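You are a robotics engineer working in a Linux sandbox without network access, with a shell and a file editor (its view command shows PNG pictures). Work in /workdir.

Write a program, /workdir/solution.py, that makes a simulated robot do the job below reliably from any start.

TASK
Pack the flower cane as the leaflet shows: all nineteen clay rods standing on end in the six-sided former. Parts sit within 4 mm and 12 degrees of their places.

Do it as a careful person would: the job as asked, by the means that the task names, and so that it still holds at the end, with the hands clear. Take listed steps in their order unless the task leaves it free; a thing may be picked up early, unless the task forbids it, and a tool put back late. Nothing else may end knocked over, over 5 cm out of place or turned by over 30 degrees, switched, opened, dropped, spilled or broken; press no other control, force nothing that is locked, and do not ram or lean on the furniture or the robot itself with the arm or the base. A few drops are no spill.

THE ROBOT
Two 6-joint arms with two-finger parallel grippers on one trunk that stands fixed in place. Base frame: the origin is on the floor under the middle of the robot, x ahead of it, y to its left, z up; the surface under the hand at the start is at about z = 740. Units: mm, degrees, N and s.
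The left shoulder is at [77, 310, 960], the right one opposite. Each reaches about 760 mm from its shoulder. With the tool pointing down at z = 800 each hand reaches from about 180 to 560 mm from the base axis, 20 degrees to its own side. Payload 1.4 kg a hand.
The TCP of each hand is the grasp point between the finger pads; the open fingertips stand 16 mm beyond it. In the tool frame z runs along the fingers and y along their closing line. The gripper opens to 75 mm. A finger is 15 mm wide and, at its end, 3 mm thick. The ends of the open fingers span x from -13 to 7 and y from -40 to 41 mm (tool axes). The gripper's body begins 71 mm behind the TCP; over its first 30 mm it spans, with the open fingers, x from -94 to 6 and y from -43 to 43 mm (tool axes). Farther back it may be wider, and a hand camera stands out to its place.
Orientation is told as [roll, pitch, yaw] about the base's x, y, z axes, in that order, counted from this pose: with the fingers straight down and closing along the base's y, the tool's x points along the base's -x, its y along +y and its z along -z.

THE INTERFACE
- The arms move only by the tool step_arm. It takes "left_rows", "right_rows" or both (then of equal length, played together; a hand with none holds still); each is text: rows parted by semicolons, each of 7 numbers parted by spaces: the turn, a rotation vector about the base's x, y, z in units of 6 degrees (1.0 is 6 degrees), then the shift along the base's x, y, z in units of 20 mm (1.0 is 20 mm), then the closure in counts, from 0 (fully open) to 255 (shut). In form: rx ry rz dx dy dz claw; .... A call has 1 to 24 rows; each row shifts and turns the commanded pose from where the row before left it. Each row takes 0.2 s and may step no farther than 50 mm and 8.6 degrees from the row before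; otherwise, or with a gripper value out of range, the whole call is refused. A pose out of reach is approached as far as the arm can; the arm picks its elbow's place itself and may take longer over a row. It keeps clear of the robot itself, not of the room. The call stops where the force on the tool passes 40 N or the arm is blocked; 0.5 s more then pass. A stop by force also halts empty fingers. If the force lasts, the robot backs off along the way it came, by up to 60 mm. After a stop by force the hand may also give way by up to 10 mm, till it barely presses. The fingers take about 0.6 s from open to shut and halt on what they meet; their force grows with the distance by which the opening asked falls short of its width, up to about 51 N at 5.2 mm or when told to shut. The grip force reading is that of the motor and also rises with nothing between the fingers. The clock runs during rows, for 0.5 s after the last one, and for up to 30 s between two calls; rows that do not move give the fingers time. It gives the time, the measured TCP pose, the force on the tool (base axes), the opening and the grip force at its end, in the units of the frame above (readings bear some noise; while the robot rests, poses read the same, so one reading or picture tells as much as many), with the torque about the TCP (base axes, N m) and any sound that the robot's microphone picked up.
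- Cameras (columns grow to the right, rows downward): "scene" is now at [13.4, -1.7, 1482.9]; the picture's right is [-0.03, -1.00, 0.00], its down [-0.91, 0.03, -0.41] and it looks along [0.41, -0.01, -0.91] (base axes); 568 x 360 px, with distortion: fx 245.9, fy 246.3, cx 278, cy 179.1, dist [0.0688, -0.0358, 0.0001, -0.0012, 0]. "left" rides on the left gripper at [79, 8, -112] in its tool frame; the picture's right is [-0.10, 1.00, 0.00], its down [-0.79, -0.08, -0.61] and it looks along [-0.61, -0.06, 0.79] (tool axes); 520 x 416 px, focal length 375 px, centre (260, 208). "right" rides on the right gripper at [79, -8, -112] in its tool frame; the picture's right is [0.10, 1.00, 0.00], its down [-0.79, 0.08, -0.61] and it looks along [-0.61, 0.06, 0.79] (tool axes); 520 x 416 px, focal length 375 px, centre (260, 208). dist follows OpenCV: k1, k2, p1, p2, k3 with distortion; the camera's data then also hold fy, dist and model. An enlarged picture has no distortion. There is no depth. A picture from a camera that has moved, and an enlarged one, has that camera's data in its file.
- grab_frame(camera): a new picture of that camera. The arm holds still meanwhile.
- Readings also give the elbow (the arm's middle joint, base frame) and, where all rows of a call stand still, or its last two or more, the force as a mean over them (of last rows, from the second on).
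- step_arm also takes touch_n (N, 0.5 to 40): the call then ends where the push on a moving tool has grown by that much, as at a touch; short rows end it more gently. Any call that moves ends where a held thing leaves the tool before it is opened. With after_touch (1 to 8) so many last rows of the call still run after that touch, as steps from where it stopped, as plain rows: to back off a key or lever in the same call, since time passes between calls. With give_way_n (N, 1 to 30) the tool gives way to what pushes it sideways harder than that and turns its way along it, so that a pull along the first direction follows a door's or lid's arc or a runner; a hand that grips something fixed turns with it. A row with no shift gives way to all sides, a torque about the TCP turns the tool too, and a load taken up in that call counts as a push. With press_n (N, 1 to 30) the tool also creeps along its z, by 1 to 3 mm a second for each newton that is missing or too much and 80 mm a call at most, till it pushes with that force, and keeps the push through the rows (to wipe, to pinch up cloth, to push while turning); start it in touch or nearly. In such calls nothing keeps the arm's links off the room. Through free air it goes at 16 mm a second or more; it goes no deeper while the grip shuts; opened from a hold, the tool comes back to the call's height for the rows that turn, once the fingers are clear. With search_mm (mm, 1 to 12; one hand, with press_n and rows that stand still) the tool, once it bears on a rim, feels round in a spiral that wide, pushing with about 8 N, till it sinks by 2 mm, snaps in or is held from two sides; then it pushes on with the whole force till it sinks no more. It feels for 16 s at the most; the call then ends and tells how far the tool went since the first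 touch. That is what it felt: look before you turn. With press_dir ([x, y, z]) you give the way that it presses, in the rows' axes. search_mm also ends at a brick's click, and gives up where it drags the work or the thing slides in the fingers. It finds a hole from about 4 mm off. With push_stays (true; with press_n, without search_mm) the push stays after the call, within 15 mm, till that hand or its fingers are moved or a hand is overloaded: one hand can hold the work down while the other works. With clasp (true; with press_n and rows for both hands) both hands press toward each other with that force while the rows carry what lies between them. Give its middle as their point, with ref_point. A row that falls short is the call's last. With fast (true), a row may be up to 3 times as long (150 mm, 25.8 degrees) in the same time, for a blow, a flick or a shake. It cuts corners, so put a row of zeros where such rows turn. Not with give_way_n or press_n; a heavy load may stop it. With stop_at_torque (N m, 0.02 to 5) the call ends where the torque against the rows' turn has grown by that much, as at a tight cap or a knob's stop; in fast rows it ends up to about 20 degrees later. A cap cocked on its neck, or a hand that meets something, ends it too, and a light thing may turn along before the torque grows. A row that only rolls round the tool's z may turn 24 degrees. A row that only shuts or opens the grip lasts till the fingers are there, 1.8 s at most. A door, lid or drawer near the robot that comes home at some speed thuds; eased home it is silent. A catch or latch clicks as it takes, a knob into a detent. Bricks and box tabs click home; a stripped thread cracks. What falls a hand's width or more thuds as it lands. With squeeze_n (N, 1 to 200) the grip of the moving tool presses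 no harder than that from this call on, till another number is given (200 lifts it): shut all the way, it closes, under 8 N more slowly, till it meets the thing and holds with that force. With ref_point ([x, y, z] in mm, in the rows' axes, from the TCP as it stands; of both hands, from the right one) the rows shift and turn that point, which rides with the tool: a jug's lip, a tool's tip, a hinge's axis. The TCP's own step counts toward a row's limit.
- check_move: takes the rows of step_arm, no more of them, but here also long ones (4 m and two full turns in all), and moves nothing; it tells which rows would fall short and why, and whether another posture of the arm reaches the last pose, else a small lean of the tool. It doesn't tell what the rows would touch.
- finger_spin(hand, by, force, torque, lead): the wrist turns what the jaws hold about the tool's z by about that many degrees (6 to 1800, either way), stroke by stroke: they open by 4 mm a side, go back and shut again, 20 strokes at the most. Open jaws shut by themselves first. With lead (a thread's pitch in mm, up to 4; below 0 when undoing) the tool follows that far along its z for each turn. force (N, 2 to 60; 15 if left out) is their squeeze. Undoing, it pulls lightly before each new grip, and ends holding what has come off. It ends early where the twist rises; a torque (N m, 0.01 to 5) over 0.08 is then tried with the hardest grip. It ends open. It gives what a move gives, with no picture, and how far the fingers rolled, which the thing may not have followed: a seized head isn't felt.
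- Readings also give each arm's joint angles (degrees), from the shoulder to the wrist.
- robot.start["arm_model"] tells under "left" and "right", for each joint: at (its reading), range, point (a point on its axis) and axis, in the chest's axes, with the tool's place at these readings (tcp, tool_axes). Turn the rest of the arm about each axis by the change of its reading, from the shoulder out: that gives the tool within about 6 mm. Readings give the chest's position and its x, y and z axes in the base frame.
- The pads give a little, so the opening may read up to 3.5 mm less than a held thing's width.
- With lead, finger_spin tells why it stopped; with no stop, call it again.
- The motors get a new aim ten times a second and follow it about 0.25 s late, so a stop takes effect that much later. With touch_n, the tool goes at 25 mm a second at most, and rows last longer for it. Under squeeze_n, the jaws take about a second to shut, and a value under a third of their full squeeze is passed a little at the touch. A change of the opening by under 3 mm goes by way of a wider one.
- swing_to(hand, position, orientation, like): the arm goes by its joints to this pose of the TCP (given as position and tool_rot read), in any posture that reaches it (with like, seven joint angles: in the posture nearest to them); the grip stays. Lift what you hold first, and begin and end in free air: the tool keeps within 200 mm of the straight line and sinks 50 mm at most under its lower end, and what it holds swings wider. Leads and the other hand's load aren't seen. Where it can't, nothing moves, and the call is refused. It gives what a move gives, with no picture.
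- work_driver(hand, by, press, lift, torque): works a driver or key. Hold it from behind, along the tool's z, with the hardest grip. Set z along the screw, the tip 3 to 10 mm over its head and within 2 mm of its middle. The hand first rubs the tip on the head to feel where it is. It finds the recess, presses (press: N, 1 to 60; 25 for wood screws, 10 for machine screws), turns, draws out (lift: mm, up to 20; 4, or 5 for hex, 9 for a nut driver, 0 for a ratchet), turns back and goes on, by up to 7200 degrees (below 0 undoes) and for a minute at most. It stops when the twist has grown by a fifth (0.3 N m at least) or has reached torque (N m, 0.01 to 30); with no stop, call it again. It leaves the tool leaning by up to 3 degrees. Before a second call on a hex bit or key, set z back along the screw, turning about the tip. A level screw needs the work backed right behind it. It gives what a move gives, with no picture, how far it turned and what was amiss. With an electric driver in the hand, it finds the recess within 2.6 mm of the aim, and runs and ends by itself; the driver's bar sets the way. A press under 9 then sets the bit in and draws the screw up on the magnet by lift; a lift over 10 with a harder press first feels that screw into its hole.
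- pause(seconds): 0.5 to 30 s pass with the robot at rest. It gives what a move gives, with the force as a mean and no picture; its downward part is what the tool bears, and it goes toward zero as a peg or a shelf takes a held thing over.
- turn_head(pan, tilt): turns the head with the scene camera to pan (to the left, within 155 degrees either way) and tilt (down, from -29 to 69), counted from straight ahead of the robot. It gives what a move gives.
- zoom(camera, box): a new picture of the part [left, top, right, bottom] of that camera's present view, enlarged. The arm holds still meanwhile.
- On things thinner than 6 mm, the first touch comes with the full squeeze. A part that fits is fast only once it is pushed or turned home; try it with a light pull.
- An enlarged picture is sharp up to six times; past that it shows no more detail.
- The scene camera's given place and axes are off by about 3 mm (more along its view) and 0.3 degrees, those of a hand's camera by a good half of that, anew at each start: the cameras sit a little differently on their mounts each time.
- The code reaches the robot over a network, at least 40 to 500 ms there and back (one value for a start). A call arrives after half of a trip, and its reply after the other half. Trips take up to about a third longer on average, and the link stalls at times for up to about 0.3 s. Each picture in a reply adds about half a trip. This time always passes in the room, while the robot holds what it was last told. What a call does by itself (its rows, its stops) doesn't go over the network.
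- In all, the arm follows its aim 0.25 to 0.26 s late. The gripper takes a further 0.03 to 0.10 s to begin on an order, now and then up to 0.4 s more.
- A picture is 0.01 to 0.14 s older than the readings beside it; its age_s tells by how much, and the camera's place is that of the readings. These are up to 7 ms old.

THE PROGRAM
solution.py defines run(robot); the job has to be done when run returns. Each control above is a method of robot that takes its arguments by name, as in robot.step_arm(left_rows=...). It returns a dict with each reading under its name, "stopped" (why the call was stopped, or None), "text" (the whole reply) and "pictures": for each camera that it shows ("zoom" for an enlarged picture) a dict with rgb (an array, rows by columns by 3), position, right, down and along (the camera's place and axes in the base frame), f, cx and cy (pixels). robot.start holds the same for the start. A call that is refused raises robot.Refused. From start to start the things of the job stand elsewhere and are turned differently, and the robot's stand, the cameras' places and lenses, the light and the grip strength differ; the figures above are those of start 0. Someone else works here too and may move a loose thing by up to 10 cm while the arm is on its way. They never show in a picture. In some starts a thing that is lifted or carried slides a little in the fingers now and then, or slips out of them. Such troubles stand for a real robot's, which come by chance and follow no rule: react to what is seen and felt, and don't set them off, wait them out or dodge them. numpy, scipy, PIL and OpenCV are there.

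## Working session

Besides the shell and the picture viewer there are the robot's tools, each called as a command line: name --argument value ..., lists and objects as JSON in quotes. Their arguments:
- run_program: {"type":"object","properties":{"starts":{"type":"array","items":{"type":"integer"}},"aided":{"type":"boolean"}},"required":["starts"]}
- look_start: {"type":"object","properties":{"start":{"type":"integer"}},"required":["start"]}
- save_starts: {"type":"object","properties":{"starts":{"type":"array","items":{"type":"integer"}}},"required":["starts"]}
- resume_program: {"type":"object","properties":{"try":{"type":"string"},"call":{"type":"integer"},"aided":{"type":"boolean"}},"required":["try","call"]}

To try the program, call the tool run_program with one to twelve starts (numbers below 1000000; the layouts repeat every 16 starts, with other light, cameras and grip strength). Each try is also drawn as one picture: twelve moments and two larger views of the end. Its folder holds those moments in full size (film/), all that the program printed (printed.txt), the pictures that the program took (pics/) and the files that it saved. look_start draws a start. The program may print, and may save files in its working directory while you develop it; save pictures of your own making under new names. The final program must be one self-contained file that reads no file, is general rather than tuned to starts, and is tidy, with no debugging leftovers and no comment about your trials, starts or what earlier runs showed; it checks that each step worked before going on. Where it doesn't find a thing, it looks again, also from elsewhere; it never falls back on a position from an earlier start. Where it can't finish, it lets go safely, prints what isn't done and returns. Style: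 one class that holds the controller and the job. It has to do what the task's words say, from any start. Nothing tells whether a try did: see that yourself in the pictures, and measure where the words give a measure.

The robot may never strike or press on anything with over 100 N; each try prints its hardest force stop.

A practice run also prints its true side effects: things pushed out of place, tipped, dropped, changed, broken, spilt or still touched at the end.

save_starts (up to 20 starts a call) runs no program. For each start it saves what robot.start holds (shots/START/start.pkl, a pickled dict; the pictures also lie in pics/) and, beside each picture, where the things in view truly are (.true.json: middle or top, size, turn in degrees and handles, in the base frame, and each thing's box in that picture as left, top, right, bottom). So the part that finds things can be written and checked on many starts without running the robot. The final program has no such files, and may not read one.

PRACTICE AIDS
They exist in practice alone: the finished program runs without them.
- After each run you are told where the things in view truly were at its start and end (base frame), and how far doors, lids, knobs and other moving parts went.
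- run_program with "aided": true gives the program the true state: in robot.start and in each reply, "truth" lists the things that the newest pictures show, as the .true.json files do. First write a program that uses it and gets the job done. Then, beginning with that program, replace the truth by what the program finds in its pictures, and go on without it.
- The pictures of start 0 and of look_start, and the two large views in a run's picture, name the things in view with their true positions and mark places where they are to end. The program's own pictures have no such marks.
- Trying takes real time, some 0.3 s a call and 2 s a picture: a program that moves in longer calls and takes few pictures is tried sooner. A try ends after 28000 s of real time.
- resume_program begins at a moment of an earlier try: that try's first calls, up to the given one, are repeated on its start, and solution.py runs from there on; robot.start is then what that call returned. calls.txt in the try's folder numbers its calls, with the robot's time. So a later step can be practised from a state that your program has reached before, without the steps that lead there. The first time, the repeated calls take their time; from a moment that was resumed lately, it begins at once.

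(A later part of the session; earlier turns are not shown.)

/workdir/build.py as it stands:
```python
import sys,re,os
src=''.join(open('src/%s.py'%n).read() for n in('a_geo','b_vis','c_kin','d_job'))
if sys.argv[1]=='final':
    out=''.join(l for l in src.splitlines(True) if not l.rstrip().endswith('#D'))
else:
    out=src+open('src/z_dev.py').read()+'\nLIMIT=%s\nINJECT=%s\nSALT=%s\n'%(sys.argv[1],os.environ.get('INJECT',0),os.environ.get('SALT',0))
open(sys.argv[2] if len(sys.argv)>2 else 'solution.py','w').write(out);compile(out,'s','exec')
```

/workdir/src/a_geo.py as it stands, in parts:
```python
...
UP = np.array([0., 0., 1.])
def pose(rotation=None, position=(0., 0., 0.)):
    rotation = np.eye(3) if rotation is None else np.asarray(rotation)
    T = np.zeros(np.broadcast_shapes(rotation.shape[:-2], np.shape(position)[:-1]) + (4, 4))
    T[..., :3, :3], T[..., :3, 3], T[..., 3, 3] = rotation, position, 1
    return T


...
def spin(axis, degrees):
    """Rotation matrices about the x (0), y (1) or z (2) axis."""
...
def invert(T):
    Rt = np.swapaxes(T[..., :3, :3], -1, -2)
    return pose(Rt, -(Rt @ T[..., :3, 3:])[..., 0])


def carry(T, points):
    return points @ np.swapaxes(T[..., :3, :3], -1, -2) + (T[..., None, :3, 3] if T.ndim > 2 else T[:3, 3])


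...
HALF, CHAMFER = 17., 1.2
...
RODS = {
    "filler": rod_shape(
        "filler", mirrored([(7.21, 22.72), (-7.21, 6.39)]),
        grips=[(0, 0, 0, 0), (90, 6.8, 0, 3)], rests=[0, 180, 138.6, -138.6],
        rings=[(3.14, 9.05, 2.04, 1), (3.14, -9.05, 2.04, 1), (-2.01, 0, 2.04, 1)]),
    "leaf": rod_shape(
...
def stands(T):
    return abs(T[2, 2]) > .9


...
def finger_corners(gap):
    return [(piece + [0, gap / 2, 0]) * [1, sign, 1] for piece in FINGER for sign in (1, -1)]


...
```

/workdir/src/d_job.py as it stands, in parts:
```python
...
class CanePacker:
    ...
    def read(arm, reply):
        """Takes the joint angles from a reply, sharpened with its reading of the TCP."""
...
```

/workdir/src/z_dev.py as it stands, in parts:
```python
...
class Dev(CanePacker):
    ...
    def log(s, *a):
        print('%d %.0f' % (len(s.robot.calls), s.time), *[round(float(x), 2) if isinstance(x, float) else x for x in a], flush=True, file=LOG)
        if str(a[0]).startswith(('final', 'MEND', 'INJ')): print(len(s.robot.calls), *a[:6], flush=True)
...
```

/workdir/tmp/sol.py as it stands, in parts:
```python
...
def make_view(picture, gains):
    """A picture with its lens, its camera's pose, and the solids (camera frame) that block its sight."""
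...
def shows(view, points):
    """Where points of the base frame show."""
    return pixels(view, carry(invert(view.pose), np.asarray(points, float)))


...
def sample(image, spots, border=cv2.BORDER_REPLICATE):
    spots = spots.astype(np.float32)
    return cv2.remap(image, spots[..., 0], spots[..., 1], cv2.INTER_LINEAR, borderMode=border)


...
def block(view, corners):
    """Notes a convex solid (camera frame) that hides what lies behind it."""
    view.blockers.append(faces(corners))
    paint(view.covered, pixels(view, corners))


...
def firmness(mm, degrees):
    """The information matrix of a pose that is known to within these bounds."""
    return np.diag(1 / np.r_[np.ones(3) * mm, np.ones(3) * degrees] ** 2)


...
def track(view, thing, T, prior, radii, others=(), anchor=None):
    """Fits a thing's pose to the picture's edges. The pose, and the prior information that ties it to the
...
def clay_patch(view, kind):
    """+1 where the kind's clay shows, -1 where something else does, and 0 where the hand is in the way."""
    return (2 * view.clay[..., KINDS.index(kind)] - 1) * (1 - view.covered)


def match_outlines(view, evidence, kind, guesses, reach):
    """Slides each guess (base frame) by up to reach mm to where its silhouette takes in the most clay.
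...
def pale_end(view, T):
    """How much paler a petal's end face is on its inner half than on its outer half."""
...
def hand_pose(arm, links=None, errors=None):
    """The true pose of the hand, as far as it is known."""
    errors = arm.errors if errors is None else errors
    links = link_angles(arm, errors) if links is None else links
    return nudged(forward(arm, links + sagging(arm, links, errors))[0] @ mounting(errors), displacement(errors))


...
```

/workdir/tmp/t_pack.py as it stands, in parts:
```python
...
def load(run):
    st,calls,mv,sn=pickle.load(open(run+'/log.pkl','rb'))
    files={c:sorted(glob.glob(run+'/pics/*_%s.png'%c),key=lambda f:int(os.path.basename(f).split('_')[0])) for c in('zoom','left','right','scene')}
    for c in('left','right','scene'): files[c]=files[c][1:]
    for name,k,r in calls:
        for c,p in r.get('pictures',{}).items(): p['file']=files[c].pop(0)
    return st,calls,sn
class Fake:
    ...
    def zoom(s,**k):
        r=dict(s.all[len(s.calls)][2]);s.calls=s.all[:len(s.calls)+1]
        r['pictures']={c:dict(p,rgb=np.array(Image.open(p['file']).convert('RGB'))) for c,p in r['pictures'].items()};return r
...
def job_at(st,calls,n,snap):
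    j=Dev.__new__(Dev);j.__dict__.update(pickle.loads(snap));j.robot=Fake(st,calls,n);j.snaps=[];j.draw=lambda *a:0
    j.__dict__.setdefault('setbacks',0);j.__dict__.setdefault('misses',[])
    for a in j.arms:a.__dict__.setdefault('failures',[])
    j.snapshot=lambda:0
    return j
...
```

```bash
cd /workdir && cat > tmp/t_pale.py <<'EOF'
import sys
exec(open('tmp/t_pack.py').read().split("if __name__=='__main__':\n  for run")[0])
rows=[]
for run in sorted(sum([glob.glob('runs/%s_*'%r) for r in sys.argv[1:]],[])):
    st,calls,sn=load(run)
    for (n,snap),(n2,snap2) in zip(sn,sn[1:]):
        j=job_at(st,calls,n,snap);j2=job_at(st,calls,n2,snap2);side=calls[n][1]['camera'];k=side=='right';arm,arm2=j.arms[k],j2.arms[k]
        if arm.held and arm.held.kind=='petal' and calls[n][0]=='zoom':
            T=hand_pose(arm)@(arm2.held or arm.held).pose;what='held'
        elif not arm.held and calls[n][0]=='grab_frame' and arm2.held and arm2.held.kind=='petal':
            T=hand_pose(arm)@invert(hand_pose(arm,errors=arm2.errors))@arm2.held.source.pose;what='loose'
            T=hand_pose(arm)@invert(hand_pose(arm,errors=arm2.errors))@arm2.held.source.pose
        else: continue
        pic=j.robot.zoom()['pictures'];pic=pic.get('zoom') or pic[side]
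        view=make_view(pic,arm.gains);view.pose=hand_pose(arm)@arm.camera
        if what=='loose':
            T=track(view,RODS['petal'],T,firmness(6,[1,1,3]),(9,7,5,3,2,2)).pose
        eye=carry(invert(T),view.pose[:3,3]);a=(abs(eye[2])-HALF)/np.linalg.norm(eye-UP*HALF*np.sign(eye[2]))
        p=np.array([pale_end(view,T@pose(spin(2,t))) for t in range(0,360,60)])
        rows.append((what,a,run[5:],n+1,p,stands(T)))
pickle.dump(rows,open('tmp/pale.pkl','wb'))
for what in('loose','held'):
    R=sorted([r for r in rows if r[0]==what],key=lambda r:r[1])
    m=np.array([r[4][0]-r[4][1:].max() for r in R]);a=np.array([r[1] for r in R]);p0=np.array([r[4][0] for r in R])
    for lo,hi in((-1,0),(0,.1),(.1,.2),(.2,.3),(.3,.5),(.5,1)):
        k=(a>=lo)&(a<hi)
        if k.any(): print(what,lo,hi,k.sum(),'margin',np.percentile(m[k],[0,10,50]).round(2),'p0',np.percentile(p0[k],[0,10,50]).round(2))
    for r,mm in zip(R,m):
        if mm<.08: print('   ',r[0],round(r[1],2),*r[2:])
EOF
python tmp/t_pale.py 023 024
```

```text
loose -1 0 1 margin [0.06 0.06 0.06] p0 [0.14 0.14 0.14]
loose 0.2 0.3 2 margin [0.15 0.15 0.17] p0 [0.5  0.51 0.56]
loose 0.3 0.5 11 margin [-0.72  0.03  0.2 ] p0 [-0.3   0.41  0.52]
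loose 0.5 1 113 margin [-0.01  0.1   0.22] p0 [0.26 0.43 0.55]
    loose -0.05 024_start216 911 [ 0.14  0.02 -0.08 -0.14 -0.02  0.08] False
    loose 0.44 024_start208 1059 [-0.3   0.17  0.41  0.3  -0.17 -0.41] True
    loose 0.46 024_start218 685 [ 0.41  0.38 -0.06 -0.41 -0.38  0.06] True
    loose 0.62 023_start204 601 [ 0.34  0.09 -0.27 -0.34 -0.09  0.27] True
    loose 0.67 024_start220 972 [ 0.26  0.07 -0.23 -0.26 -0.07  0.23] True
    loose 0.77 024_start222 700 [ 0.46  0.03 -0.46 -0.46 -0.03  0.46] True
    loose 0.78 023_start204 566 [ 0.36  0.3  -0.08 -0.36 -0.3   0.08] True
    loose 0.81 024_start222 742 [ 0.45  0.05 -0.41 -0.45 -0.05  0.41] True
    loose 0.82 023_start206 608 [ 0.39  0.4  -0.01 -0.39 -0.4   0.01] True
    loose 0.84 024_start222 802 [ 0.41  0.34 -0.08 -0.41 -0.34  0.08] True
    loose 0.85 024_start219 888 [ 0.32  0.27 -0.06 -0.32 -0.27  0.06] True
    loose 0.87 024_start213 781 [ 0.64  0.57 -0.09 -0.64 -0.57  0.09] True
    loose 0.89 024_start216 779 [ 0.45  0.01 -0.45 -0.45 -0.01  0.45] False
held -1 0 2 margin [-0.76 -0.74 -0.63] p0 [-0.3  -0.24 -0.  ]
held 0 0.1 1 margin [-0.23 -0.23 -0.23] p0 [0.47 0.47 0.47]
held 0.1 0.2 2 margin [-0.21 -0.19 -0.11] p0 [0.29 0.32 0.44]
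held 0.2 0.3 5 margin [-0.6  -0.44 -0.09] p0 [-0.3  -0.07  0.37]
held 0.3 0.5 31 margin [-0.26  0.01  0.1 ] p0 [0.11 0.26 0.37]
held 0.5 1 126 margin [-0.39 -0.2   0.04] p0 [-0.12  0.17  0.44]
    held -0.1 024_start216 921 [-0.3   0.23  0.46  0.3  -0.23 -0.46] False
    held -0.1 024_start216 925 [ 0.3  -0.41 -0.78 -0.3   0.41  0.78] True
    held 0.06 023_start195 542 [ 0.47 -0.34 -0.7  -0.47  0.34  0.7 ] True
    held 0.18 024_start208 938 [ 0.58  0.58  0.01 -0.58 -0.58 -0.01] True
    held 0.19 023_start195 507 [ 0.29  0.5   0.17 -0.29 -0.5  -0.17] True
    held 0.2 023_start195 704 [ 0.28 -0.12 -0.48 -0.28  0.12  0.48] True
    held 0.23 024_start208 1066 [-0.3  -0.1   0.18  0.3   0.1  -0.18] True
    held 0.29 024_start216 508 [ 0.44 -0.09 -0.54 -0.44  0.09  0.54] True
    held 0.3 023_start195 589 [ 0.36  0.41 -0.03 -0.36 -0.41  0.03] True
    held 0.36 024_start218 693 [ 0.15  0.14 -0.08 -0.15 -0.14  0.08] True
    held 0.37 023_start195 656 [ 0.36  0.3  -0.13 -0.36 -0.3   0.13] True
    held 0.37 023_start195 653 [ 0.36  0.28 -0.15 -0.36 -0.28  0.15] True
    held 0.39 023_start199 469 [ 0.11  0.1  -0.08 -0.11 -0.1   0.08] True
    held 0.39 024_start208 1031 [ 0.37  0.3  -0.1  -0.37 -0.3   0.1 ] True
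    held 0.44 024_start208 847 [ 0.27  0.25 -0.07 -0.27 -0.25  0.07] True
    held 0.44 024_start216 629 [ 0.29  0.22 -0.13 -0.29 -0.22  0.13] True
    held 0.44 024_start216 625 [ 0.26  0.21 -0.11 -0.26 -0.21  0.11] True
    held 0.45 024_start213 898 [ 0.28  0.23 -0.14 -0.28 -0.23  0.14] True
    held 0.47 024_start216 723 [ 0.27  0.13 -0.23 -0.27 -0.13  0.23] True
    held 0.47 023_start193 501 [ 0.14  0.06 -0.15 -0.14 -0.06  0.15] True
    held 0.49 024_start216 758 [ 0.51  0.77  0.24 -0.51 -0.77 -0.24] True
    held 0.52 024_start216 754 [ 0.26  0.12 -0.24 -0.26 -0.12  0.24] True
    held 0.53 024_start216 990 [ 0.31  0.29 -0.06 -0.31 -0.29  0.06] True
    held 0.53 024_start219 766 [ 0.37 -0.04 -0.48 -0.37  0.04  0.48] True
    held 0.53 024_start220 1060 [ 0.26  0.19 -0.15 -0.26 -0.19  0.15] True
    held 0.53 024_start218 986 [ 0.34  0.32 -0.11 -0.34 -0.32  0.11] True
    held 0.53 024_start219 995 [ 0.23  0.07 -0.2  -0.23 -0.07  0.2 ] True
    held 0.53 023_start204 637 [ 0.2   0.09 -0.17 -0.2  -0.09  0.17] True
    held 0.54 024_start213 868 [ 0.2   0.15 -0.14 -0.2  -0.15  0.14] True
    held 0.54 023_start204 609 [ 0.26  0.24 -0.06 -0.26 -0.24  0.06] True
    held 0.54 023_start203 582 [ 0.32  0.08 -0.29 -0.32 -0.08  0.29] True
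    held 0.55 023_start203 578 [ 0.24 -0.02 -0.3  -0.24  0.02  0.3 ] True
    held 0.55 023_start203 529 [ 0.24  0.25  0.02 -0.24 -0.25 -0.02] True
    held 0.55 023_start193 465 [ 0.5   0.13 -0.42 -0.5  -0.13  0.42] True
    held 0.59 024_start208 909 [ 0.56  0.04 -0.51 -0.56 -0.04  0.51] True
    held 0.59 024_start218 759 [ 0.63  0.56 -0.14 -0.63 -0.56  0.14] True
    held 0.59 024_start216 864 [ 0.27 -0.08 -0.48 -0.27  0.08  0.48] True
    held 0.6 024_start208 822 [ 0.42  0.43 -0.08 -0.42 -0.43  0.08] True
    held 0.6 023_start203 555 [ 0.5   0.16 -0.46 -0.5  -0.16  0.46] True
    held 0.6 023_start199 485 [ 0.32  0.44  0.04 -0.32 -0.44 -0.04] True
    held 0.6 024_start220 979 [ 0.19  0.14 -0.1  -0.19 -0.14  0.1 ] True
    held 0.6 023_start199 533 [ 0.33 -0.08 -0.48 -0.33  0.08  0.48] True
    held 0.6 024_start216 896 [ 0.42  0.17 -0.36 -0.42 -0.17  0.36] True
    held 0.61 023_start199 528 [ 0.34 -0.08 -0.48 -0.34  0.08  0.48] True
    held 0.61 024_start216 892 [ 0.32  0.01 -0.4  -0.32 -0.01  0.4 ] True
    held 0.61 023_start199 513 [ 0.35  0.06 -0.35 -0.35 -0.06  0.35] True
    held 0.61 023_start199 605 [ 0.22  0.34  0.04 -0.22 -0.34 -0.04] True
    held 0.62 023_start197 574 [ 0.22  0.09 -0.17 -0.22 -0.09  0.17] True
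    held 0.66 024_start208 989 [ 0.53  0.03 -0.53 -0.53 -0.03  0.53] True
    held 0.66 023_start204 553 [ 0.57  0.78  0.16 -0.57 -0.78 -0.16] True
    held 0.66 023_start204 560 [ 0.58  0.77  0.15 -0.58 -0.77 -0.15] True
    held 0.67 024_start213 814 [ 0.2   0.15 -0.11 -0.2  -0.15  0.11] True
    held 0.67 024_start218 946 [ 0.57  0.01 -0.56 -0.57 -0.01  0.56] True
    held 0.67 024_start219 952 [-0.07  0.06  0.04  0.07 -0.06 -0.04] True
    held 0.68 024_start222 869 [ 0.37  0.34 -0.1  -0.37 -0.34  0.1 ] True
    held 0.69 023_start199 575 [ 0.45 -0.   -0.57 -0.45  0.    0.57] True
    held 0.72 024_start218 926 [ 0.41  0.34 -0.15 -0.41 -0.34  0.15] True
    held 0.72 024_start218 904 [ 0.14  0.28  0.05 -0.14 -0.28 -0.05] True
    held 0.72 024_start218 901 [ 0.15  0.27  0.05 -0.15 -0.27 -0.05] True
    held 0.73 024_start220 929 [ 0.52  0.03 -0.49 -0.52 -0.03  0.49] True
    held 0.73 023_start204 587 [ 0.08  0.39  0.25 -0.08 -0.39 -0.25] True
    held 0.73 023_start204 578 [ 0.07  0.39  0.24 -0.07 -0.39 -0.24] True
    held 0.73 023_start204 486 [ 0.6  -0.07 -0.65 -0.6   0.07  0.65] True
    held 0.73 024_start220 1033 [ 0.1   0.03 -0.1  -0.1  -0.03  0.1 ] True
    held 0.73 023_start204 583 [ 0.08  0.39  0.25 -0.08 -0.39 -0.25] True
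    held 0.73 024_start218 896 [ 0.27  0.51  0.14 -0.27 -0.51 -0.14] True
    held 0.73 023_start204 593 [ 0.08  0.38  0.23 -0.08 -0.38 -0.23] True
    held 0.73 023_start204 574 [-0.06 -0.   -0.03  0.06  0.    0.03] True
    held 0.74 024_start213 771 [-0.06 -0.1  -0.14  0.06  0.1   0.14] True
    held 0.74 024_start222 707 [ 0.42 -0.12 -0.62 -0.42  0.12  0.62] True
    held 0.74 023_start197 479 [ 0.44  0.05 -0.42 -0.44 -0.05  0.42] True
    held 0.78 024_start208 966 [ 0.38  0.43 -0.03 -0.38 -0.43  0.03] True
    held 0.78 024_start222 749 [ 0.32 -0.35 -0.64 -0.32  0.35  0.64] True
    held 0.78 024_start222 810 [ 0.07  0.35  0.19 -0.07 -0.35 -0.19] True
    held 0.78 023_start206 615 [ 0.05  0.28  0.15 -0.05 -0.28 -0.15] True
    held 0.79 023_start203 499 [ 0.34  0.39 -0.05 -0.34 -0.39  0.05] True
    held 0.79 024_start213 657 [ 0.51  0.03 -0.51 -0.51 -0.03  0.51] True
    held 0.81 024_start219 848 [ 0.53  0.48 -0.14 -0.53 -0.48  0.14] True
    held 0.82 024_start218 648 [ 0.44  0.42 -0.09 -0.44 -0.42  0.09] True
    held 0.82 024_start219 733 [ 0.44  0.08 -0.41 -0.44 -0.08  0.41] True
    held 0.82 024_start218 736 [ 0.46  0.43 -0.1  -0.46 -0.43  0.1 ] True
    held 0.82 024_start208 889 [ 0.44  0.45 -0.09 -0.44 -0.45  0.09] True
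    held 0.83 024_start219 794 [ 0.24  0.08 -0.25 -0.24 -0.08  0.25] True
    held 0.83 024_start222 678 [ 0.28 -0.32 -0.66 -0.28  0.32  0.66] True
    held 0.83 024_start216 489 [ 0.52  0.49 -0.11 -0.52 -0.49  0.11] True
    held 0.83 024_start219 818 [ 0.52  0.46 -0.08 -0.52 -0.46  0.08] True
    held 0.83 024_start219 896 [-0.12  0.19  0.15  0.12 -0.19 -0.15] True
    held 0.83 023_start206 533 [ 0.25 -0.3  -0.63 -0.25  0.3   0.63] True
    held 0.83 024_start213 789 [ 0.76  0.84  0.05 -0.76 -0.84 -0.05] True
    held 0.83 024_start213 684 [ 0.51  0.08 -0.48 -0.51 -0.08  0.48] True
    held 0.83 023_start197 647 [ 0.53  0.51 -0.1  -0.53 -0.51  0.1 ] True
    held 0.83 023_start204 462 [ 0.66  0.62 -0.09 -0.66 -0.62  0.09] True
    held 0.83 024_start213 743 [ 0.57  0.55 -0.12 -0.57 -0.55  0.12] True
    held 0.83 023_start197 600 [ 0.57  0.56 -0.07 -0.57 -0.56  0.07] True
    held 0.83 024_start213 712 [ 0.2  -0.09 -0.36 -0.2   0.09  0.36] True
    held 0.84 023_start197 509 [ 0.51  0.1  -0.48 -0.51 -0.1   0.48] True
    held 0.9 023_start195 489 [ 0.82  0.18 -0.78 -0.82 -0.18  0.78] True
    held 0.97 024_start216 972 [ 0.49  0.5  -0.07 -0.49 -0.5   0.07] False
    held 0.97 024_start216 817 [ 0.34  0.45  0.12 -0.34 -0.45 -0.12] False
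    held 0.97 024_start216 846 [ 0.41  0.09 -0.4  -0.41 -0.09  0.4 ] False
    held 0.97 024_start216 643 [ 0.43  0.37 -0.14 -0.43 -0.37  0.14] False
```

```bash
cd /workdir && cat > tmp/t_pale2.py <<'EOF'
import sys
exec(open('tmp/t_pack.py').read().split("if __name__=='__main__':\n  for run")[0])
rows=[]
for run in sorted(sum([glob.glob('runs/%s_*'%r) for r in sys.argv[1:]],[])):
    st,calls,sn=load(run)
    for (n,snap),(n2,snap2) in zip(sn,sn[1:]):
        j=job_at(st,calls,n,snap);j2=job_at(st,calls,n2,snap2);side=calls[n][1]['camera'];k=side=='right';arm,arm2=j.arms[k],j2.arms[k]
        if arm.held and arm.held.kind=='petal' and calls[n][0]=='zoom':
            T=hand_pose(arm)@(arm2.held or arm.held).pose;what='held'
        elif not arm.held and calls[n][0]=='grab_frame' and arm2.held and arm2.held.kind=='petal':
            what='loose';T=hand_pose(arm)@invert(hand_pose(arm,errors=arm2.errors))@arm2.held.source.pose
        else: continue
        pic=j.robot.zoom()['pictures'];pic=pic.get('zoom') or pic[side]
        view=make_view(pic,arm.gains);view.pose=hand_pose(arm)@arm.camera
        for c in finger_corners(arm.gap): block(view,carry(invert(arm.camera),c))
        if what=='loose':
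            T=max([track(view,RODS['petal'],match_outlines(view,clay_patch(view,'petal'),'petal',[T],9)[0][2],firmness(6,[1,1,3]),(7,5,3,2,2))],key=lambda f:f.support).pose
        eye=carry(invert(T),view.pose[:3,3]);a=(abs(eye[2])-HALF)/np.linalg.norm(eye-UP*HALF*np.sign(eye[2]))
        g=np.stack(np.meshgrid(np.arange(-11,11.1,.5),np.arange(-11,11.1,.5),[HALF*np.sign(eye[2])],indexing='ij'),-1)[:,:,0]
        s=shows(view,carry(T,g))
        rows.append((what,a,run[5:],n+1,sample(view.image,s),sample(view.covered,s),stands(T)))
pickle.dump(rows,open('tmp/pale.pkl','wb'))
R=sorted(rows,key=lambda r:r[:2])
ims=[cv2.resize(np.uint8(r[4]*(1-.5*r[5][...,None]*[0,1,1])),(60,60)) for r in R];ims+=[ims[0]*0]*(-len(ims)%22)
cv2.imwrite('tmp/m.png',np.vstack([np.hstack(ims[i:i+22]) for i in range(0,len(ims),22)])[...,::-1])
EOF
python tmp/t_pale2.py 023 024
```

```text
(no output)
```

View /workdir/tmp/m.png

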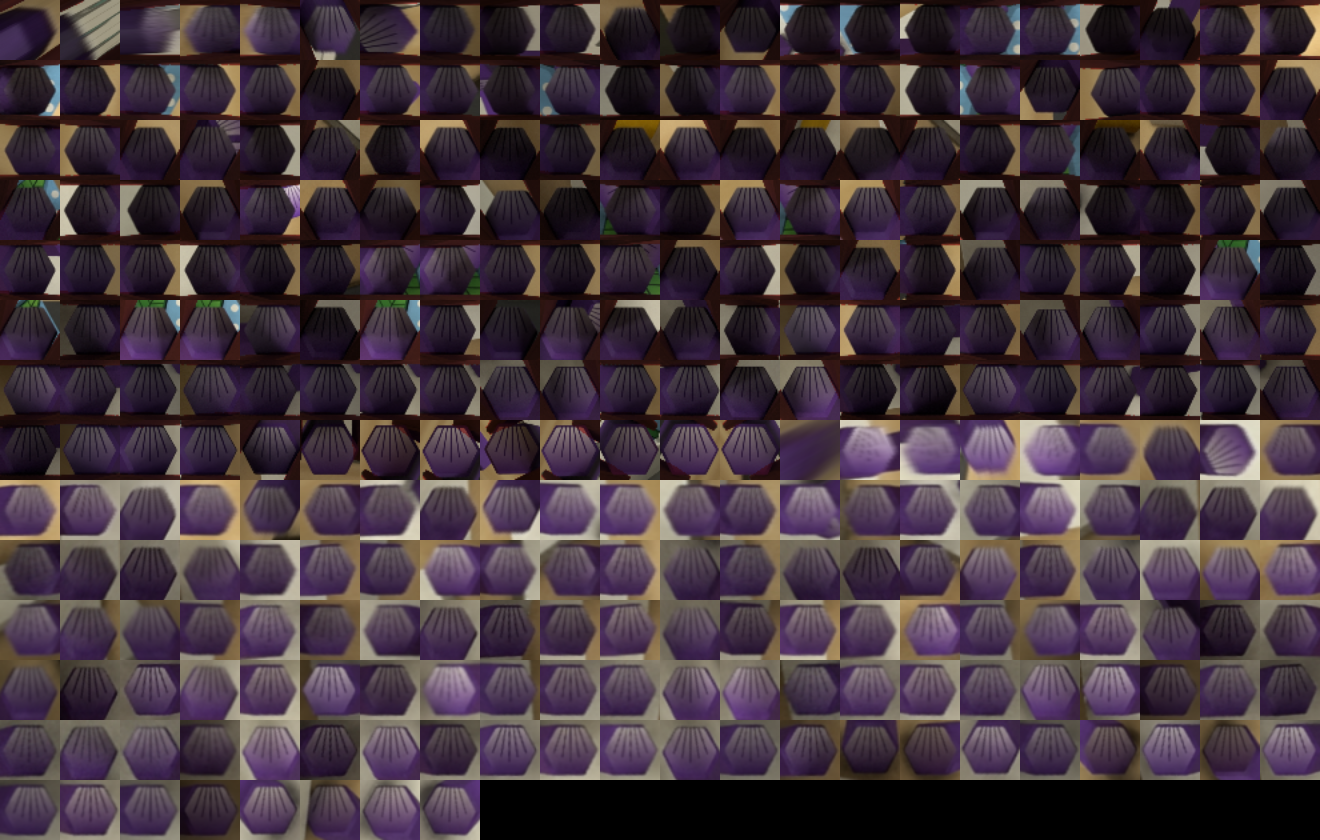

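```bash
cd /workdir && cat > tmp/t_pale3.py <<'EOF'
import pickle,numpy as np
np.set_printoptions(precision=2,suppress=True,linewidth=200)
rows=pickle.load(open('tmp/pale.pkl','rb'))
g=np.stack(np.meshgrid(np.arange(-11,11.1,.5),np.arange(-11,11.1,.5),indexing='ij'),-1)
for rad in(6,7.5):
  for k in(1,4,12):
   for mode in(0,1):
    out=[]
    for what,a,run,n,im,cov,st in rows:
        m=(np.linalg.norm(g,axis=2)<rad)&(cov==0);c=im[m].astype(float)
        v=np.log((c[:,2]+k)/(c[:,1]+k)) if mode==0 else np.log(((c[:,2]+c[:,0])/2+k)/(c[:,1]+k))
        p=np.linalg.lstsq(np.c_[g[m],np.ones(m.sum())],v,rcond=None)[0]
        out.append((np.degrees(np.arctan2(p[1],p[0])),np.hypot(*p[:2])*10))
    out=np.array(out);a=np.array([r[1] for r in rows]);ok=(a>.15)&np.array([not(r[2]=='024_start208' and r[3]>1050) for r in rows])
    for what in('loose','held'):
        w=ok&np.array([r[0]==what for r in rows])
        print(rad,k,mode,what,'sd %.1f'%out[w,0].std(),'worst',np.sort(np.abs(out[w,0]))[-4:],'mag',np.percentile(out[w,1],[0,10,50]),'others',out[~ok&np.array([r[0]==what for r in rows])].round(2).tolist() if (rad,k,mode)==(7.5,4,0) else '')
EOF
python tmp/t_pale3.py
```

```text
6 1 0 loose sd 2.0 worst [4.73 5.11 5.19 5.3 ] mag [0.35 0.4  0.45] others 
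6 1 0 held sd 6.1 worst [19.69 23.54 24.93 27.35] mag [0.24 0.31 0.43] others 
6 1 1 loose sd 1.8 worst [3.89 4.33 4.39 4.42] mag [0.26 0.31 0.35] others 
6 1 1 held sd 5.0 worst [15.67 19.83 22.47 24.85] mag [0.18 0.24 0.34] others 
6 4 0 loose sd 2.1 worst [5.17 5.42 5.49 5.55] mag [0.33 0.39 0.43] others 
6 4 0 held sd 6.6 worst [21.02 26.05 26.37 30.79] mag [0.22 0.3  0.38] others 
6 4 1 loose sd 1.9 worst [4.06 4.26 4.28 4.49] mag [0.25 0.29 0.33] others 
6 4 1 held sd 4.9 worst [15.48 23.19 26.13 26.64] mag [0.17 0.23 0.3 ] others 
6 12 0 loose sd 2.3 worst [6.12 6.13 6.18 6.21] mag [0.3  0.34 0.38] others 
6 12 0 held sd 8.4 worst [23.68 28.61 32.42 37.52] mag [0.17 0.25 0.31] others 
6 12 1 loose sd 2.0 worst [4.53 4.66 4.75 5.17] mag [0.23 0.25 0.29] others 
6 12 1 held sd 6.5 worst [17.08 29.1  30.61 35.18] mag [0.13 0.19 0.24] others 
7.5 1 0 loose sd 1.9 worst [4.08 4.37 4.6  4.86] mag [0.34 0.41 0.47] others 
7.5 1 0 held sd 5.6 worst [19.33 20.7  21.96 33.76] mag [0.24 0.35 0.46] others 
7.5 1 1 loose sd 1.7 worst [4.48 4.5  4.69 4.72] mag [0.26 0.32 0.36] others 
7.5 1 1 held sd 4.4 worst [16.73 17.8  22.28 24.36] mag [0.18 0.27 0.36] others 
7.5 4 0 loose sd 2.0 worst [4.33 4.39 4.56 4.88] mag [0.33 0.39 0.44] others [[117.22, 0.39], [-57.9, 0.25]]
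7.5 4 0 held sd 6.2 worst [21.82 23.06 23.51 34.7 ] mag [0.23 0.32 0.41] others [[-56.02, 0.36], [122.94, 0.37], [94.85, 0.11], [-60.96, 0.22]]
7.5 4 1 loose sd 1.7 worst [4.24 4.34 4.67 4.7 ] mag [0.25 0.3  0.34] others 
7.5 4 1 held sd 4.4 worst [19.62 21.03 23.55 24.9 ] mag [0.17 0.26 0.32] others 
7.5 12 0 loose sd 2.2 worst [4.89 4.9  4.92 5.35] mag [0.3  0.35 0.39] others 
7.5 12 0 held sd 8.0 worst [25.58 27.25 29.3  36.73] mag [0.18 0.26 0.33] others 
7.5 12 1 loose sd 1.8 worst [4.   4.23 4.55 4.75] mag [0.23 0.26 0.3 ] others 
7.5 12 1 held sd 6.1 worst [26.13 26.15 26.49 28.09] mag [0.14 0.2  0.25] others 
```

```bash
cd /workdir && sed -n 262,281p src/d_job.py && cat tmp/t_scene.py | head -40
```

```text
        return sum(slot.kind == kind and not slot.rod for slot in self.slots) - len(self.stock(kind))

    def look(self, arm, around=None):
        """A picture from the hand, enlarged round these points of the base frame if any are given."""
        camera = hand_pose(arm) @ arm.camera
        if around is None:
            picture = self.robot.grab_frame(camera=arm.side)["pictures"][arm.side]
        else:
            wide = make_view(self.robot.start["pictures"][arm.side], arm.gains)
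            spots = np.clip(pixels(wide, carry(invert(camera), around)), 0, wide.size)
            half = wide.size * np.clip((np.ptp(spots, axis=0) / wide.size).max(), .28, .95) / 2
            middle = np.clip((spots.min(0) + spots.max(0)) / 2, half, wide.size - half)
            frame = np.r_[middle - half, middle + half].astype(int).tolist()
            picture = self.robot.zoom(camera=arm.side, box=frame)["pictures"]["zoom"]
        view = make_view(picture, arm.gains)
        view.pose, view.picture = camera, picture
        for corners in finger_corners(arm.gap) + BODY[:1]:
            block(view, carry(invert(arm.camera), corners))
        return view

import sys,pickle,glob,time
exec(open('src/a_geo.py').read());exec(open('src/b_vis.py').read())
np.set_printoptions(precision=1,suppress=True,linewidth=170)
ims=[]
for f in sorted(glob.glob('runs/01[01]*/log.pkl')):
    st,log=pickle.load(open(f,'rb'));t0=time.time()
    P=[l for l in log if l[0]=='grab_frame'][0][2]['pictures']['scene'];g=colour_gains(P);S=make_view(P,g);Z=[make_view(l[2]['pictures']['zoom'],g) for l in log if l[0]=='zoom' and l[1]['camera']=='scene']
    truth={tuple(t['centre']):t for l in log[:12] for t in l[2].get('truth',[]) if 'rod' in t['name']}
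    sc,F=spot_former(S);cards=spot_leaflets(S);out=[]
    for kind in KINDS:
        found=[]
        for v in Z:
            ig=np.zeros(v.covered.shape,np.uint8)
            for c in cards: paint(ig,shows(v,c))
            found+=spot_rods(v,kind,ig)
        found.sort(key=lambda f:-f[0]);keep=[]
        for fit,T in found:
            if all(apart(T,K)>15 for _,K in keep): keep.append((fit,T))
        n=1 if kind=='centre' else 6;s=''
        for i,(fit,T) in enumerate(keep):
            tt=[t for t in truth.values() if kind in t['name'] and np.linalg.norm(np.array(t['centre'][:2])-T[:2,3])<15]
            if i>=n: s+=' X%.2f%s'%(fit,T[:2,3].round().astype(int))
            elif tt:
                t=tt[0];e=T[:3,3]-t['centre'];dy=(heading(T)-t['yaw']+180)%360-180;ly=t['centre'][2]<755
                if abs(e[2])>2 or np.abs(e).max()>14 or (abs(dy)>12 and not ly) or ly==stands(T) or fit<.6: s+=' [%.2f %s dy%d %s %s]'%(fit,e,dy,'st' if stands(T) else 'ly',t['centre'])
            elif kind=='centre' or fit<.6 or not stands(T): s+=' (%.2f %s %s)'%(fit,T[:3,3].round().astype(int),'st' if stands(T) else 'ly')
        if len(keep)<n: s+=' MISSING'
        if s: out.append(kind[0]+s)
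    print(f[14:17],'%.2f'%sc,len(cards),'%.0fs'%(time.time()-t0),' | '.join(out))
    im=np.uint8(S.image).copy()
    for c in cards:
        cv2.polylines(im,[np.int32(shows(S,c[[0,1,3,2]]))],True,(255,0,0))
    ims.append(im[40:230,130:568])
cv2.imwrite('tmp/a.png',np.vstack([np.hstack(ims[i:i+4]) for i in range(0,16,4)])[...,::-1])
```

```bash
cd /workdir && awk '$1>=412 && $1<=560' runs/024_start208/log.txt | grep -v "  former\|still held\|travel" | cut -c1-200 | sed -n '1,48p;75,140p'
```

```text
412 943 insert cost 0.3 drop 11.3 room 2.4 [-5.2 -0.4] [1. 0.]
414 949   steer 0 [-0.01  4.94 -4.29 -0.   -0.11  0.56]
415 953     glide [ 0.59  0.13  0.78 -1.02 -0.01 -0.02] [-0.62  1.25 -2.34  2.12  1.82  1.43] miss [-0.72  0.68  0.84 -0.07  0.12  0.  ]
416 953   steer 1 [-0.48  0.47  1.19 -0.02  0.14 -0.01]
417 956     glide [ 0.    0.78  1.1  -1.73  0.    0.  ] [ 0. -0. -0.  0.  0.  0.] miss [ 0.55  0.32 -1.18 -0.03  0.12 -0.03]
418 956   entered [ 0.17 -0.37  1.76  0.05 -0.13  0.  ]
419 959     glide [ 0.    1.08  0.94 -1.88  0.    0.  ] [ 0. -0. -0.  0.  0.  0.] miss [-0.12  2.32  2.    0.39 -0.07 -0.  ]
420 962     glide [-0.66  0.69 -0.55 -0.51  0.15  0.64] [ 0.56 -1.14  2.19 -2.07 -1.49 -0.21] miss [ 1.84 -1.01 -0.32  0.21  0.12 -0.27]
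421 962   steer 0 [ 1.85 -0.75 -0.32  0.21  0.11 -0.26]
422 966     glide [-0.3   0.    0.    0.    0.1  -0.14] [ 0.56 -0.    0.   -0.   -1.79 -1.37] miss [ 2.04 -0.81 -0.32  0.18 -0.08 -0.07]
423 969     glide [-0.24  0.    0.    0.   -0.07  0.02] [ 0.56 -0.    0.   -0.   -1.79 -1.37] miss [ 2.09 -0.97 -0.56  0.18  0.02 -0.12]
424 972     glide [-0.29 -0.    0.    0.    0.01 -0.05] [ 0.56 -0.    0.   -0.   -1.79 -1.37] miss [ 2.25 -0.91 -0.57  0.18 -0.07  0.14]
425 972   steer 1 [ 2.01 -1.13 -0.63  0.15 -0.04  0.16]
426 976     glide [-0.26 -0.    0.    0.   -0.02  0.14] [ 0.56 -0.    0.   -0.   -1.79 -1.37] miss [ 1.54 -1.19 -0.68  0.14  0.01  0.24]
427 979     glide [-0.21 -0.33  0.79 -0.58  0.14  0.43] [ 0.56  1.13 -2.16  2.   -1.78 -1.37] miss [ 2.34 -0.93  0.19  0.07 -0.   -0.17]
428 982     glide [-0.3  -0.    0.    0.   -0.03 -0.05] [ 0.56 -0.    0.   -0.   -1.79 -1.37] miss [ 1.92 -1.7  -0.24 -0.09 -0.09  0.16]
429 982   steer 2 [ 1.97 -2.11 -1.02 -0.14 -0.    0.12]
430 986     glide [-0.26 -0.2   0.61 -0.26  0.07  0.38] [ 0.56  1.12 -2.16  2.   -1.78 -1.37] miss [ 0.86 -1.31  0.74  0.06 -0.07 -0.25]
431 989     glide [-0.1  -0.43  0.63 -0.28 -0.09 -0.12] [ 0.56  1.13 -2.17  2.   -1.78 -1.37] miss [ 2.84 -0.68  0.58  0.11 -0.04 -0.13]
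432 992     glide [-0.33  0.    0.    0.   -0.01  0.13] [ 0.56 -0.    0.   -0.   -1.79 -1.37] miss [ 2.53 -0.66  0.71  0.09  0.02 -0.23]
433 992   steer 3 [ 2.52 -0.49  1.29  0.09  0.   -0.23]
434 996     glide [-0.31 -0.    0.    0.    0.01  0.04] [ 0.56 -0.    0.   -0.   -1.79 -1.37] miss [ 1.49 -1.67  0.21 -0.1   0.2   0.01]
435 999     glide [-0.28 -0.22  0.35  0.01  0.25  0.23] [ 0.56  1.13 -2.16  2.   -1.78 -1.37] miss [ 2.27 -0.69  1.69  0.29 -0.18 -0.06]
436 1002     glide [-0.22 -0.57  0.68 -0.42 -0.09  0.19] [ 0.56  0.56 -1.08  0.97 -1.78 -1.37] miss [ 2.15 -0.55  1.32  0.17 -0.02 -0.15]
437 1002   steer 4 [ 2.2  -0.15  1.72  0.19 -0.03 -0.15]
437 1002   release [-1.2   0.15  9.62 -0.19  0.03  0.15] depth [9.54]
441 1008   placed leaf -60 0.94 76 [-1.25 -0.15  0.    0.    0.    0.19] dz -0.2
441 1008    other filler -90 1.0 80 [ 0.46 -4.46  0.    0.    0.   -0.29] dz -0.1
441 1008    other filler -30 0.97 60 [ 0.44  2.22  0.    0.    0.   -0.11] dz 0.8
441 1008    other leaf 0 0.95 78 [-1.61  0.32  0.    0.    0.   -0.43] dz 0.1
441 1008 MEND repack filler -90 [ 0.46 -4.46  0.    0.   -0.29]
441 1008 plan filler -90 right [ 515.16 -135.94  765.  ] cost 36.7 width 14.4 play 15 False tilt 25
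441 1008 MEND filler -90 [ 0.46 -4.46  0.    0.   -0.29] right cost 1.0 gap 20.8 [ 0.75 -0.56 12.32] tilt 25
444 1016   steer 0 [ 0.42 -3.35 -6.77  0.04 -0.11 -0.15]
445 1020     glide [ 0.18  0.1   1.59 -1.63 -0.24 -0.26] [ 0.69  0.85 -1.7   2.06 -2.03 -1.21] miss [ 2.84  0.82 -0.   -0.07 -0.12 -0.29]
446 1023     glide [-0.34 -0.    0.    0.   -0.02  0.18] [ 0.69  0.   -0.    0.   -2.04 -1.2 ] miss [ 0.67  0.27  0.12 -0.02 -0.08 -0.24]
447 1023   steer 1 [ 0.56  0.09  0.42 -0.01 -0.04 -0.17]
448 1026     glide [ 0.    1.8   1.25 -3.    0.    0.  ] [ 0. -0. -0.  0.  0.  0.] miss [ 0.26  0.28 -0.9  -0.17 -0.1  -0.12]
450 1029   pinched 13.9 [ 0.21  0.32 -0.84 -0.17 -0.06 -0.11]
454 1035   placed filler -90 0.99 90 [ 0.3  -4.24  0.    0.    0.    0.18] dz -0.5
454 1035 MEND repack filler -90 [ 0.3  -4.24  0.    0.    0.18]
454 1035 plan filler -90 right [ 515.39 -135.77  765.  ] cost 36.7 width 14.4 play 15 False tilt 25
454 1035 MEND filler -90 [ 0.3  -4.24  0.    0.    0.18] right cost 0.9 gap 21.1 [ 0.75 -0.56 12.32] tilt 25
457 1041   steer 0 [ 1.5  -0.9  -9.3  -0.33 -0.3  -0.18]
458 1045     glide [-0.06  1.01  0.57 -1.15 -0.18 -0.06] [-0.69  0.23 -0.6   0.66  2.04  1.2 ] miss [-1.72  0.59  1.5   0.36  0.11  0.08]
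459 1048     glide [ 0.19 -0.2   0.05 -0.21 -0.08 -0.09] [ 0.69  0.85 -1.7   2.06 -2.03 -1.2 ] miss [ 0.82  0.84 -0.74 -0.19 -0.1  -0.26]
460 1048   steer 1 [ 0.45  0.67 -0.34 -0.15 -0.04 -0.2 ]
461 1052     glide [-0.08  2.14  0.81 -2.76 -0.03 -0.12] [ 0.69  0.47 -0.92  1.16 -2.04 -1.2 ] miss [ 1.15 -0.02 -1.46 -0.04 -0.04 -0.05]
510 1160   fits leaf [(0.97, -70)]
510 1160   rod 16 [ 0.11  2.52 -1.72 -0.    0.    0.4 ]
510 1160 plan leaf 120 left [457.13 234.95 761.95] cost 5.4 width 26.6 play 15 False tilt -0
512 1165     glide [ 0.38  1.56  1.22 -2.63 -0.07  0.01] [-0.47  0.32 -0.65  0.79  1.41  1.67] miss [-0.1  -0.81 -0.39 -0.1   0.02 -0.17]
513 1169     glide [-0.07  1.39  0.81 -2.22 -0.1  -0.1 ] [-0.47  0.32 -0.66  0.81  1.4   1.67] miss [-0.26  0.42 -0.44  0.02  0.04  0.05]
515 1172   grip 26.3 26.6
517 1176   held 1 1.0 97 [ 0.49  0.24 -0.41 -0.89  0.39  0.37] gap 26.3
517 1176 set down [330. 120. 757.] 5.3 stands True lean 0.0
521 1189     glide [-0.08  4.53  3.13 -7.84  0.25 -0.01] [-0.79  0.13  0.08 -0.23  1.38  0.82] miss [-0.81 -1.47  1.73 -0.23  0.2   0.25]
525 1199 plan leaf 120 right [328.35 119.18 757.  ] cost 0.9 width 26.6 play 15 True tilt 20
530 1217   fits leaf [(0.84, 150)]
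530 1217   rod 13 [-2.1  -0.04  2.66  0.   -0.    0.  ]
530 1217 plan leaf 120 right [326.79 119.18 759.11] cost 0.4 width 26.6 play 15 True tilt 20
532 1221     glide [ 0.    0.57  1.62 -1.97  0.    0.  ] [-0. -0. -0. -0.  0.  0.] miss [-1.06 -0.01 -1.2  -0.3   0.25 -0.16]
533 1225     glide [ 0.    1.38  0.96 -2.08  0.    0.  ] [-0.    0.43 -0.9   0.97  0.    0.  ] miss [-1.71  0.31 -1.22 -0.24  0.05 -0.11]
534 1228     glide [ 0.   -0.2   0.67 -0.42  0.    0.  ] [-0.    0.86 -1.79  1.94  0.    0.  ] miss [-0.38  0.29 -0.78 -0.24 -0.07 -0.11]
536 1231   grip 26.3 26.6
538 1235   held 1 0.99 103 [ 0.62  0.01 -0.94 -0.18 -0.51  0.07] gap 26.3
539 1236 insert cost 0.5 drop 9.7 room 2.3 [-7.   0.4] [1. 0.]
541 1241   steer 0 [ 1.51  4.53 -4.37 -0.01 -0.53  0.19]
542 1245     glide [ 0.56  0.11  0.94 -1.59 -0.13 -0.34] [-0.7   1.03 -1.96  1.92  1.97  1.32] miss [ 0.3   0.36  1.25 -0.12 -0.01  0.08]
543 1245   steer 1 [ 0.23  0.68  1.59 -0.17  0.    0.08]
544 1249     glide [ 0.16  0.9   0.94 -1.83 -0.18 -0.02] [ 0.69  0.01 -0.03  0.02 -1.95 -1.32] miss [ 0.01 -1.29 -1.39 -0.14  0.19 -0.1 ]
545 1249   entered [-0.22  0.93  1.84  0.2  -0.13  0.03]
546 1253     glide [-0.07  1.39  0.98 -2.14 -0.09  0.07] [-0.56  0.45 -0.9   0.93  1.11 -1.07] miss [ 0.87  0.45 -0.35  0.08 -0.19 -0.12]
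547 1256     glide [ 1.02  0.54  0.33 -0.8  -0.2  -1.15] [-0.58 -0.95  1.91 -1.99  1.49  0.1 ] miss [ 0.03 -0.26  0.03 -0.12  0.07 -0.15]
548 1256   steer 0 [ 0.52 -0.38  0.21 -0.11  0.04 -0.17]
548 1256   release [ 0.48  0.38  9.47  0.11 -0.04  0.17] depth [7.87]
552 1263   placed leaf 120 0.83 74 [-5.29  0.13  0.    0.    0.   -2.19] dz -0.2
552 1263 MEND repack leaf 120 [-5.29  0.13  0.    0.   -2.19]
552 1263 MEND leaf 120 [-5.29  0.13  0.    0.   -2.19] right cost 0.3 gap 44.9 [ 1.15 -0.5  11.42] tilt 15
555 1269   steer 0 [ 0.12 -0.61 -9.37  0.13  0.15  0.1 ]
556 1273     glide [ 0.    1.    0.4  -1.27  0.    0.  ] [-0.    0.51 -0.99  0.97  0.    0.  ] miss [ 0.15  0.4  -0.5  -0.02  0.15  0.1 ]
557 1273   steer 1 [ 0.14  0.7  -1.41  0.09  0.17  0.07]
558 1277     glide [ 0.    1.49  1.71 -3.1   0.    0.  ] [ 0. -0. -0.  0.  0.  0.] miss [ 0.12  0.69 -0.33  0.35  0.17  0.08]
560 1281   pinched 26.3 [ 0.14  0.52 -0.21  0.29  0.17  0.08]
```

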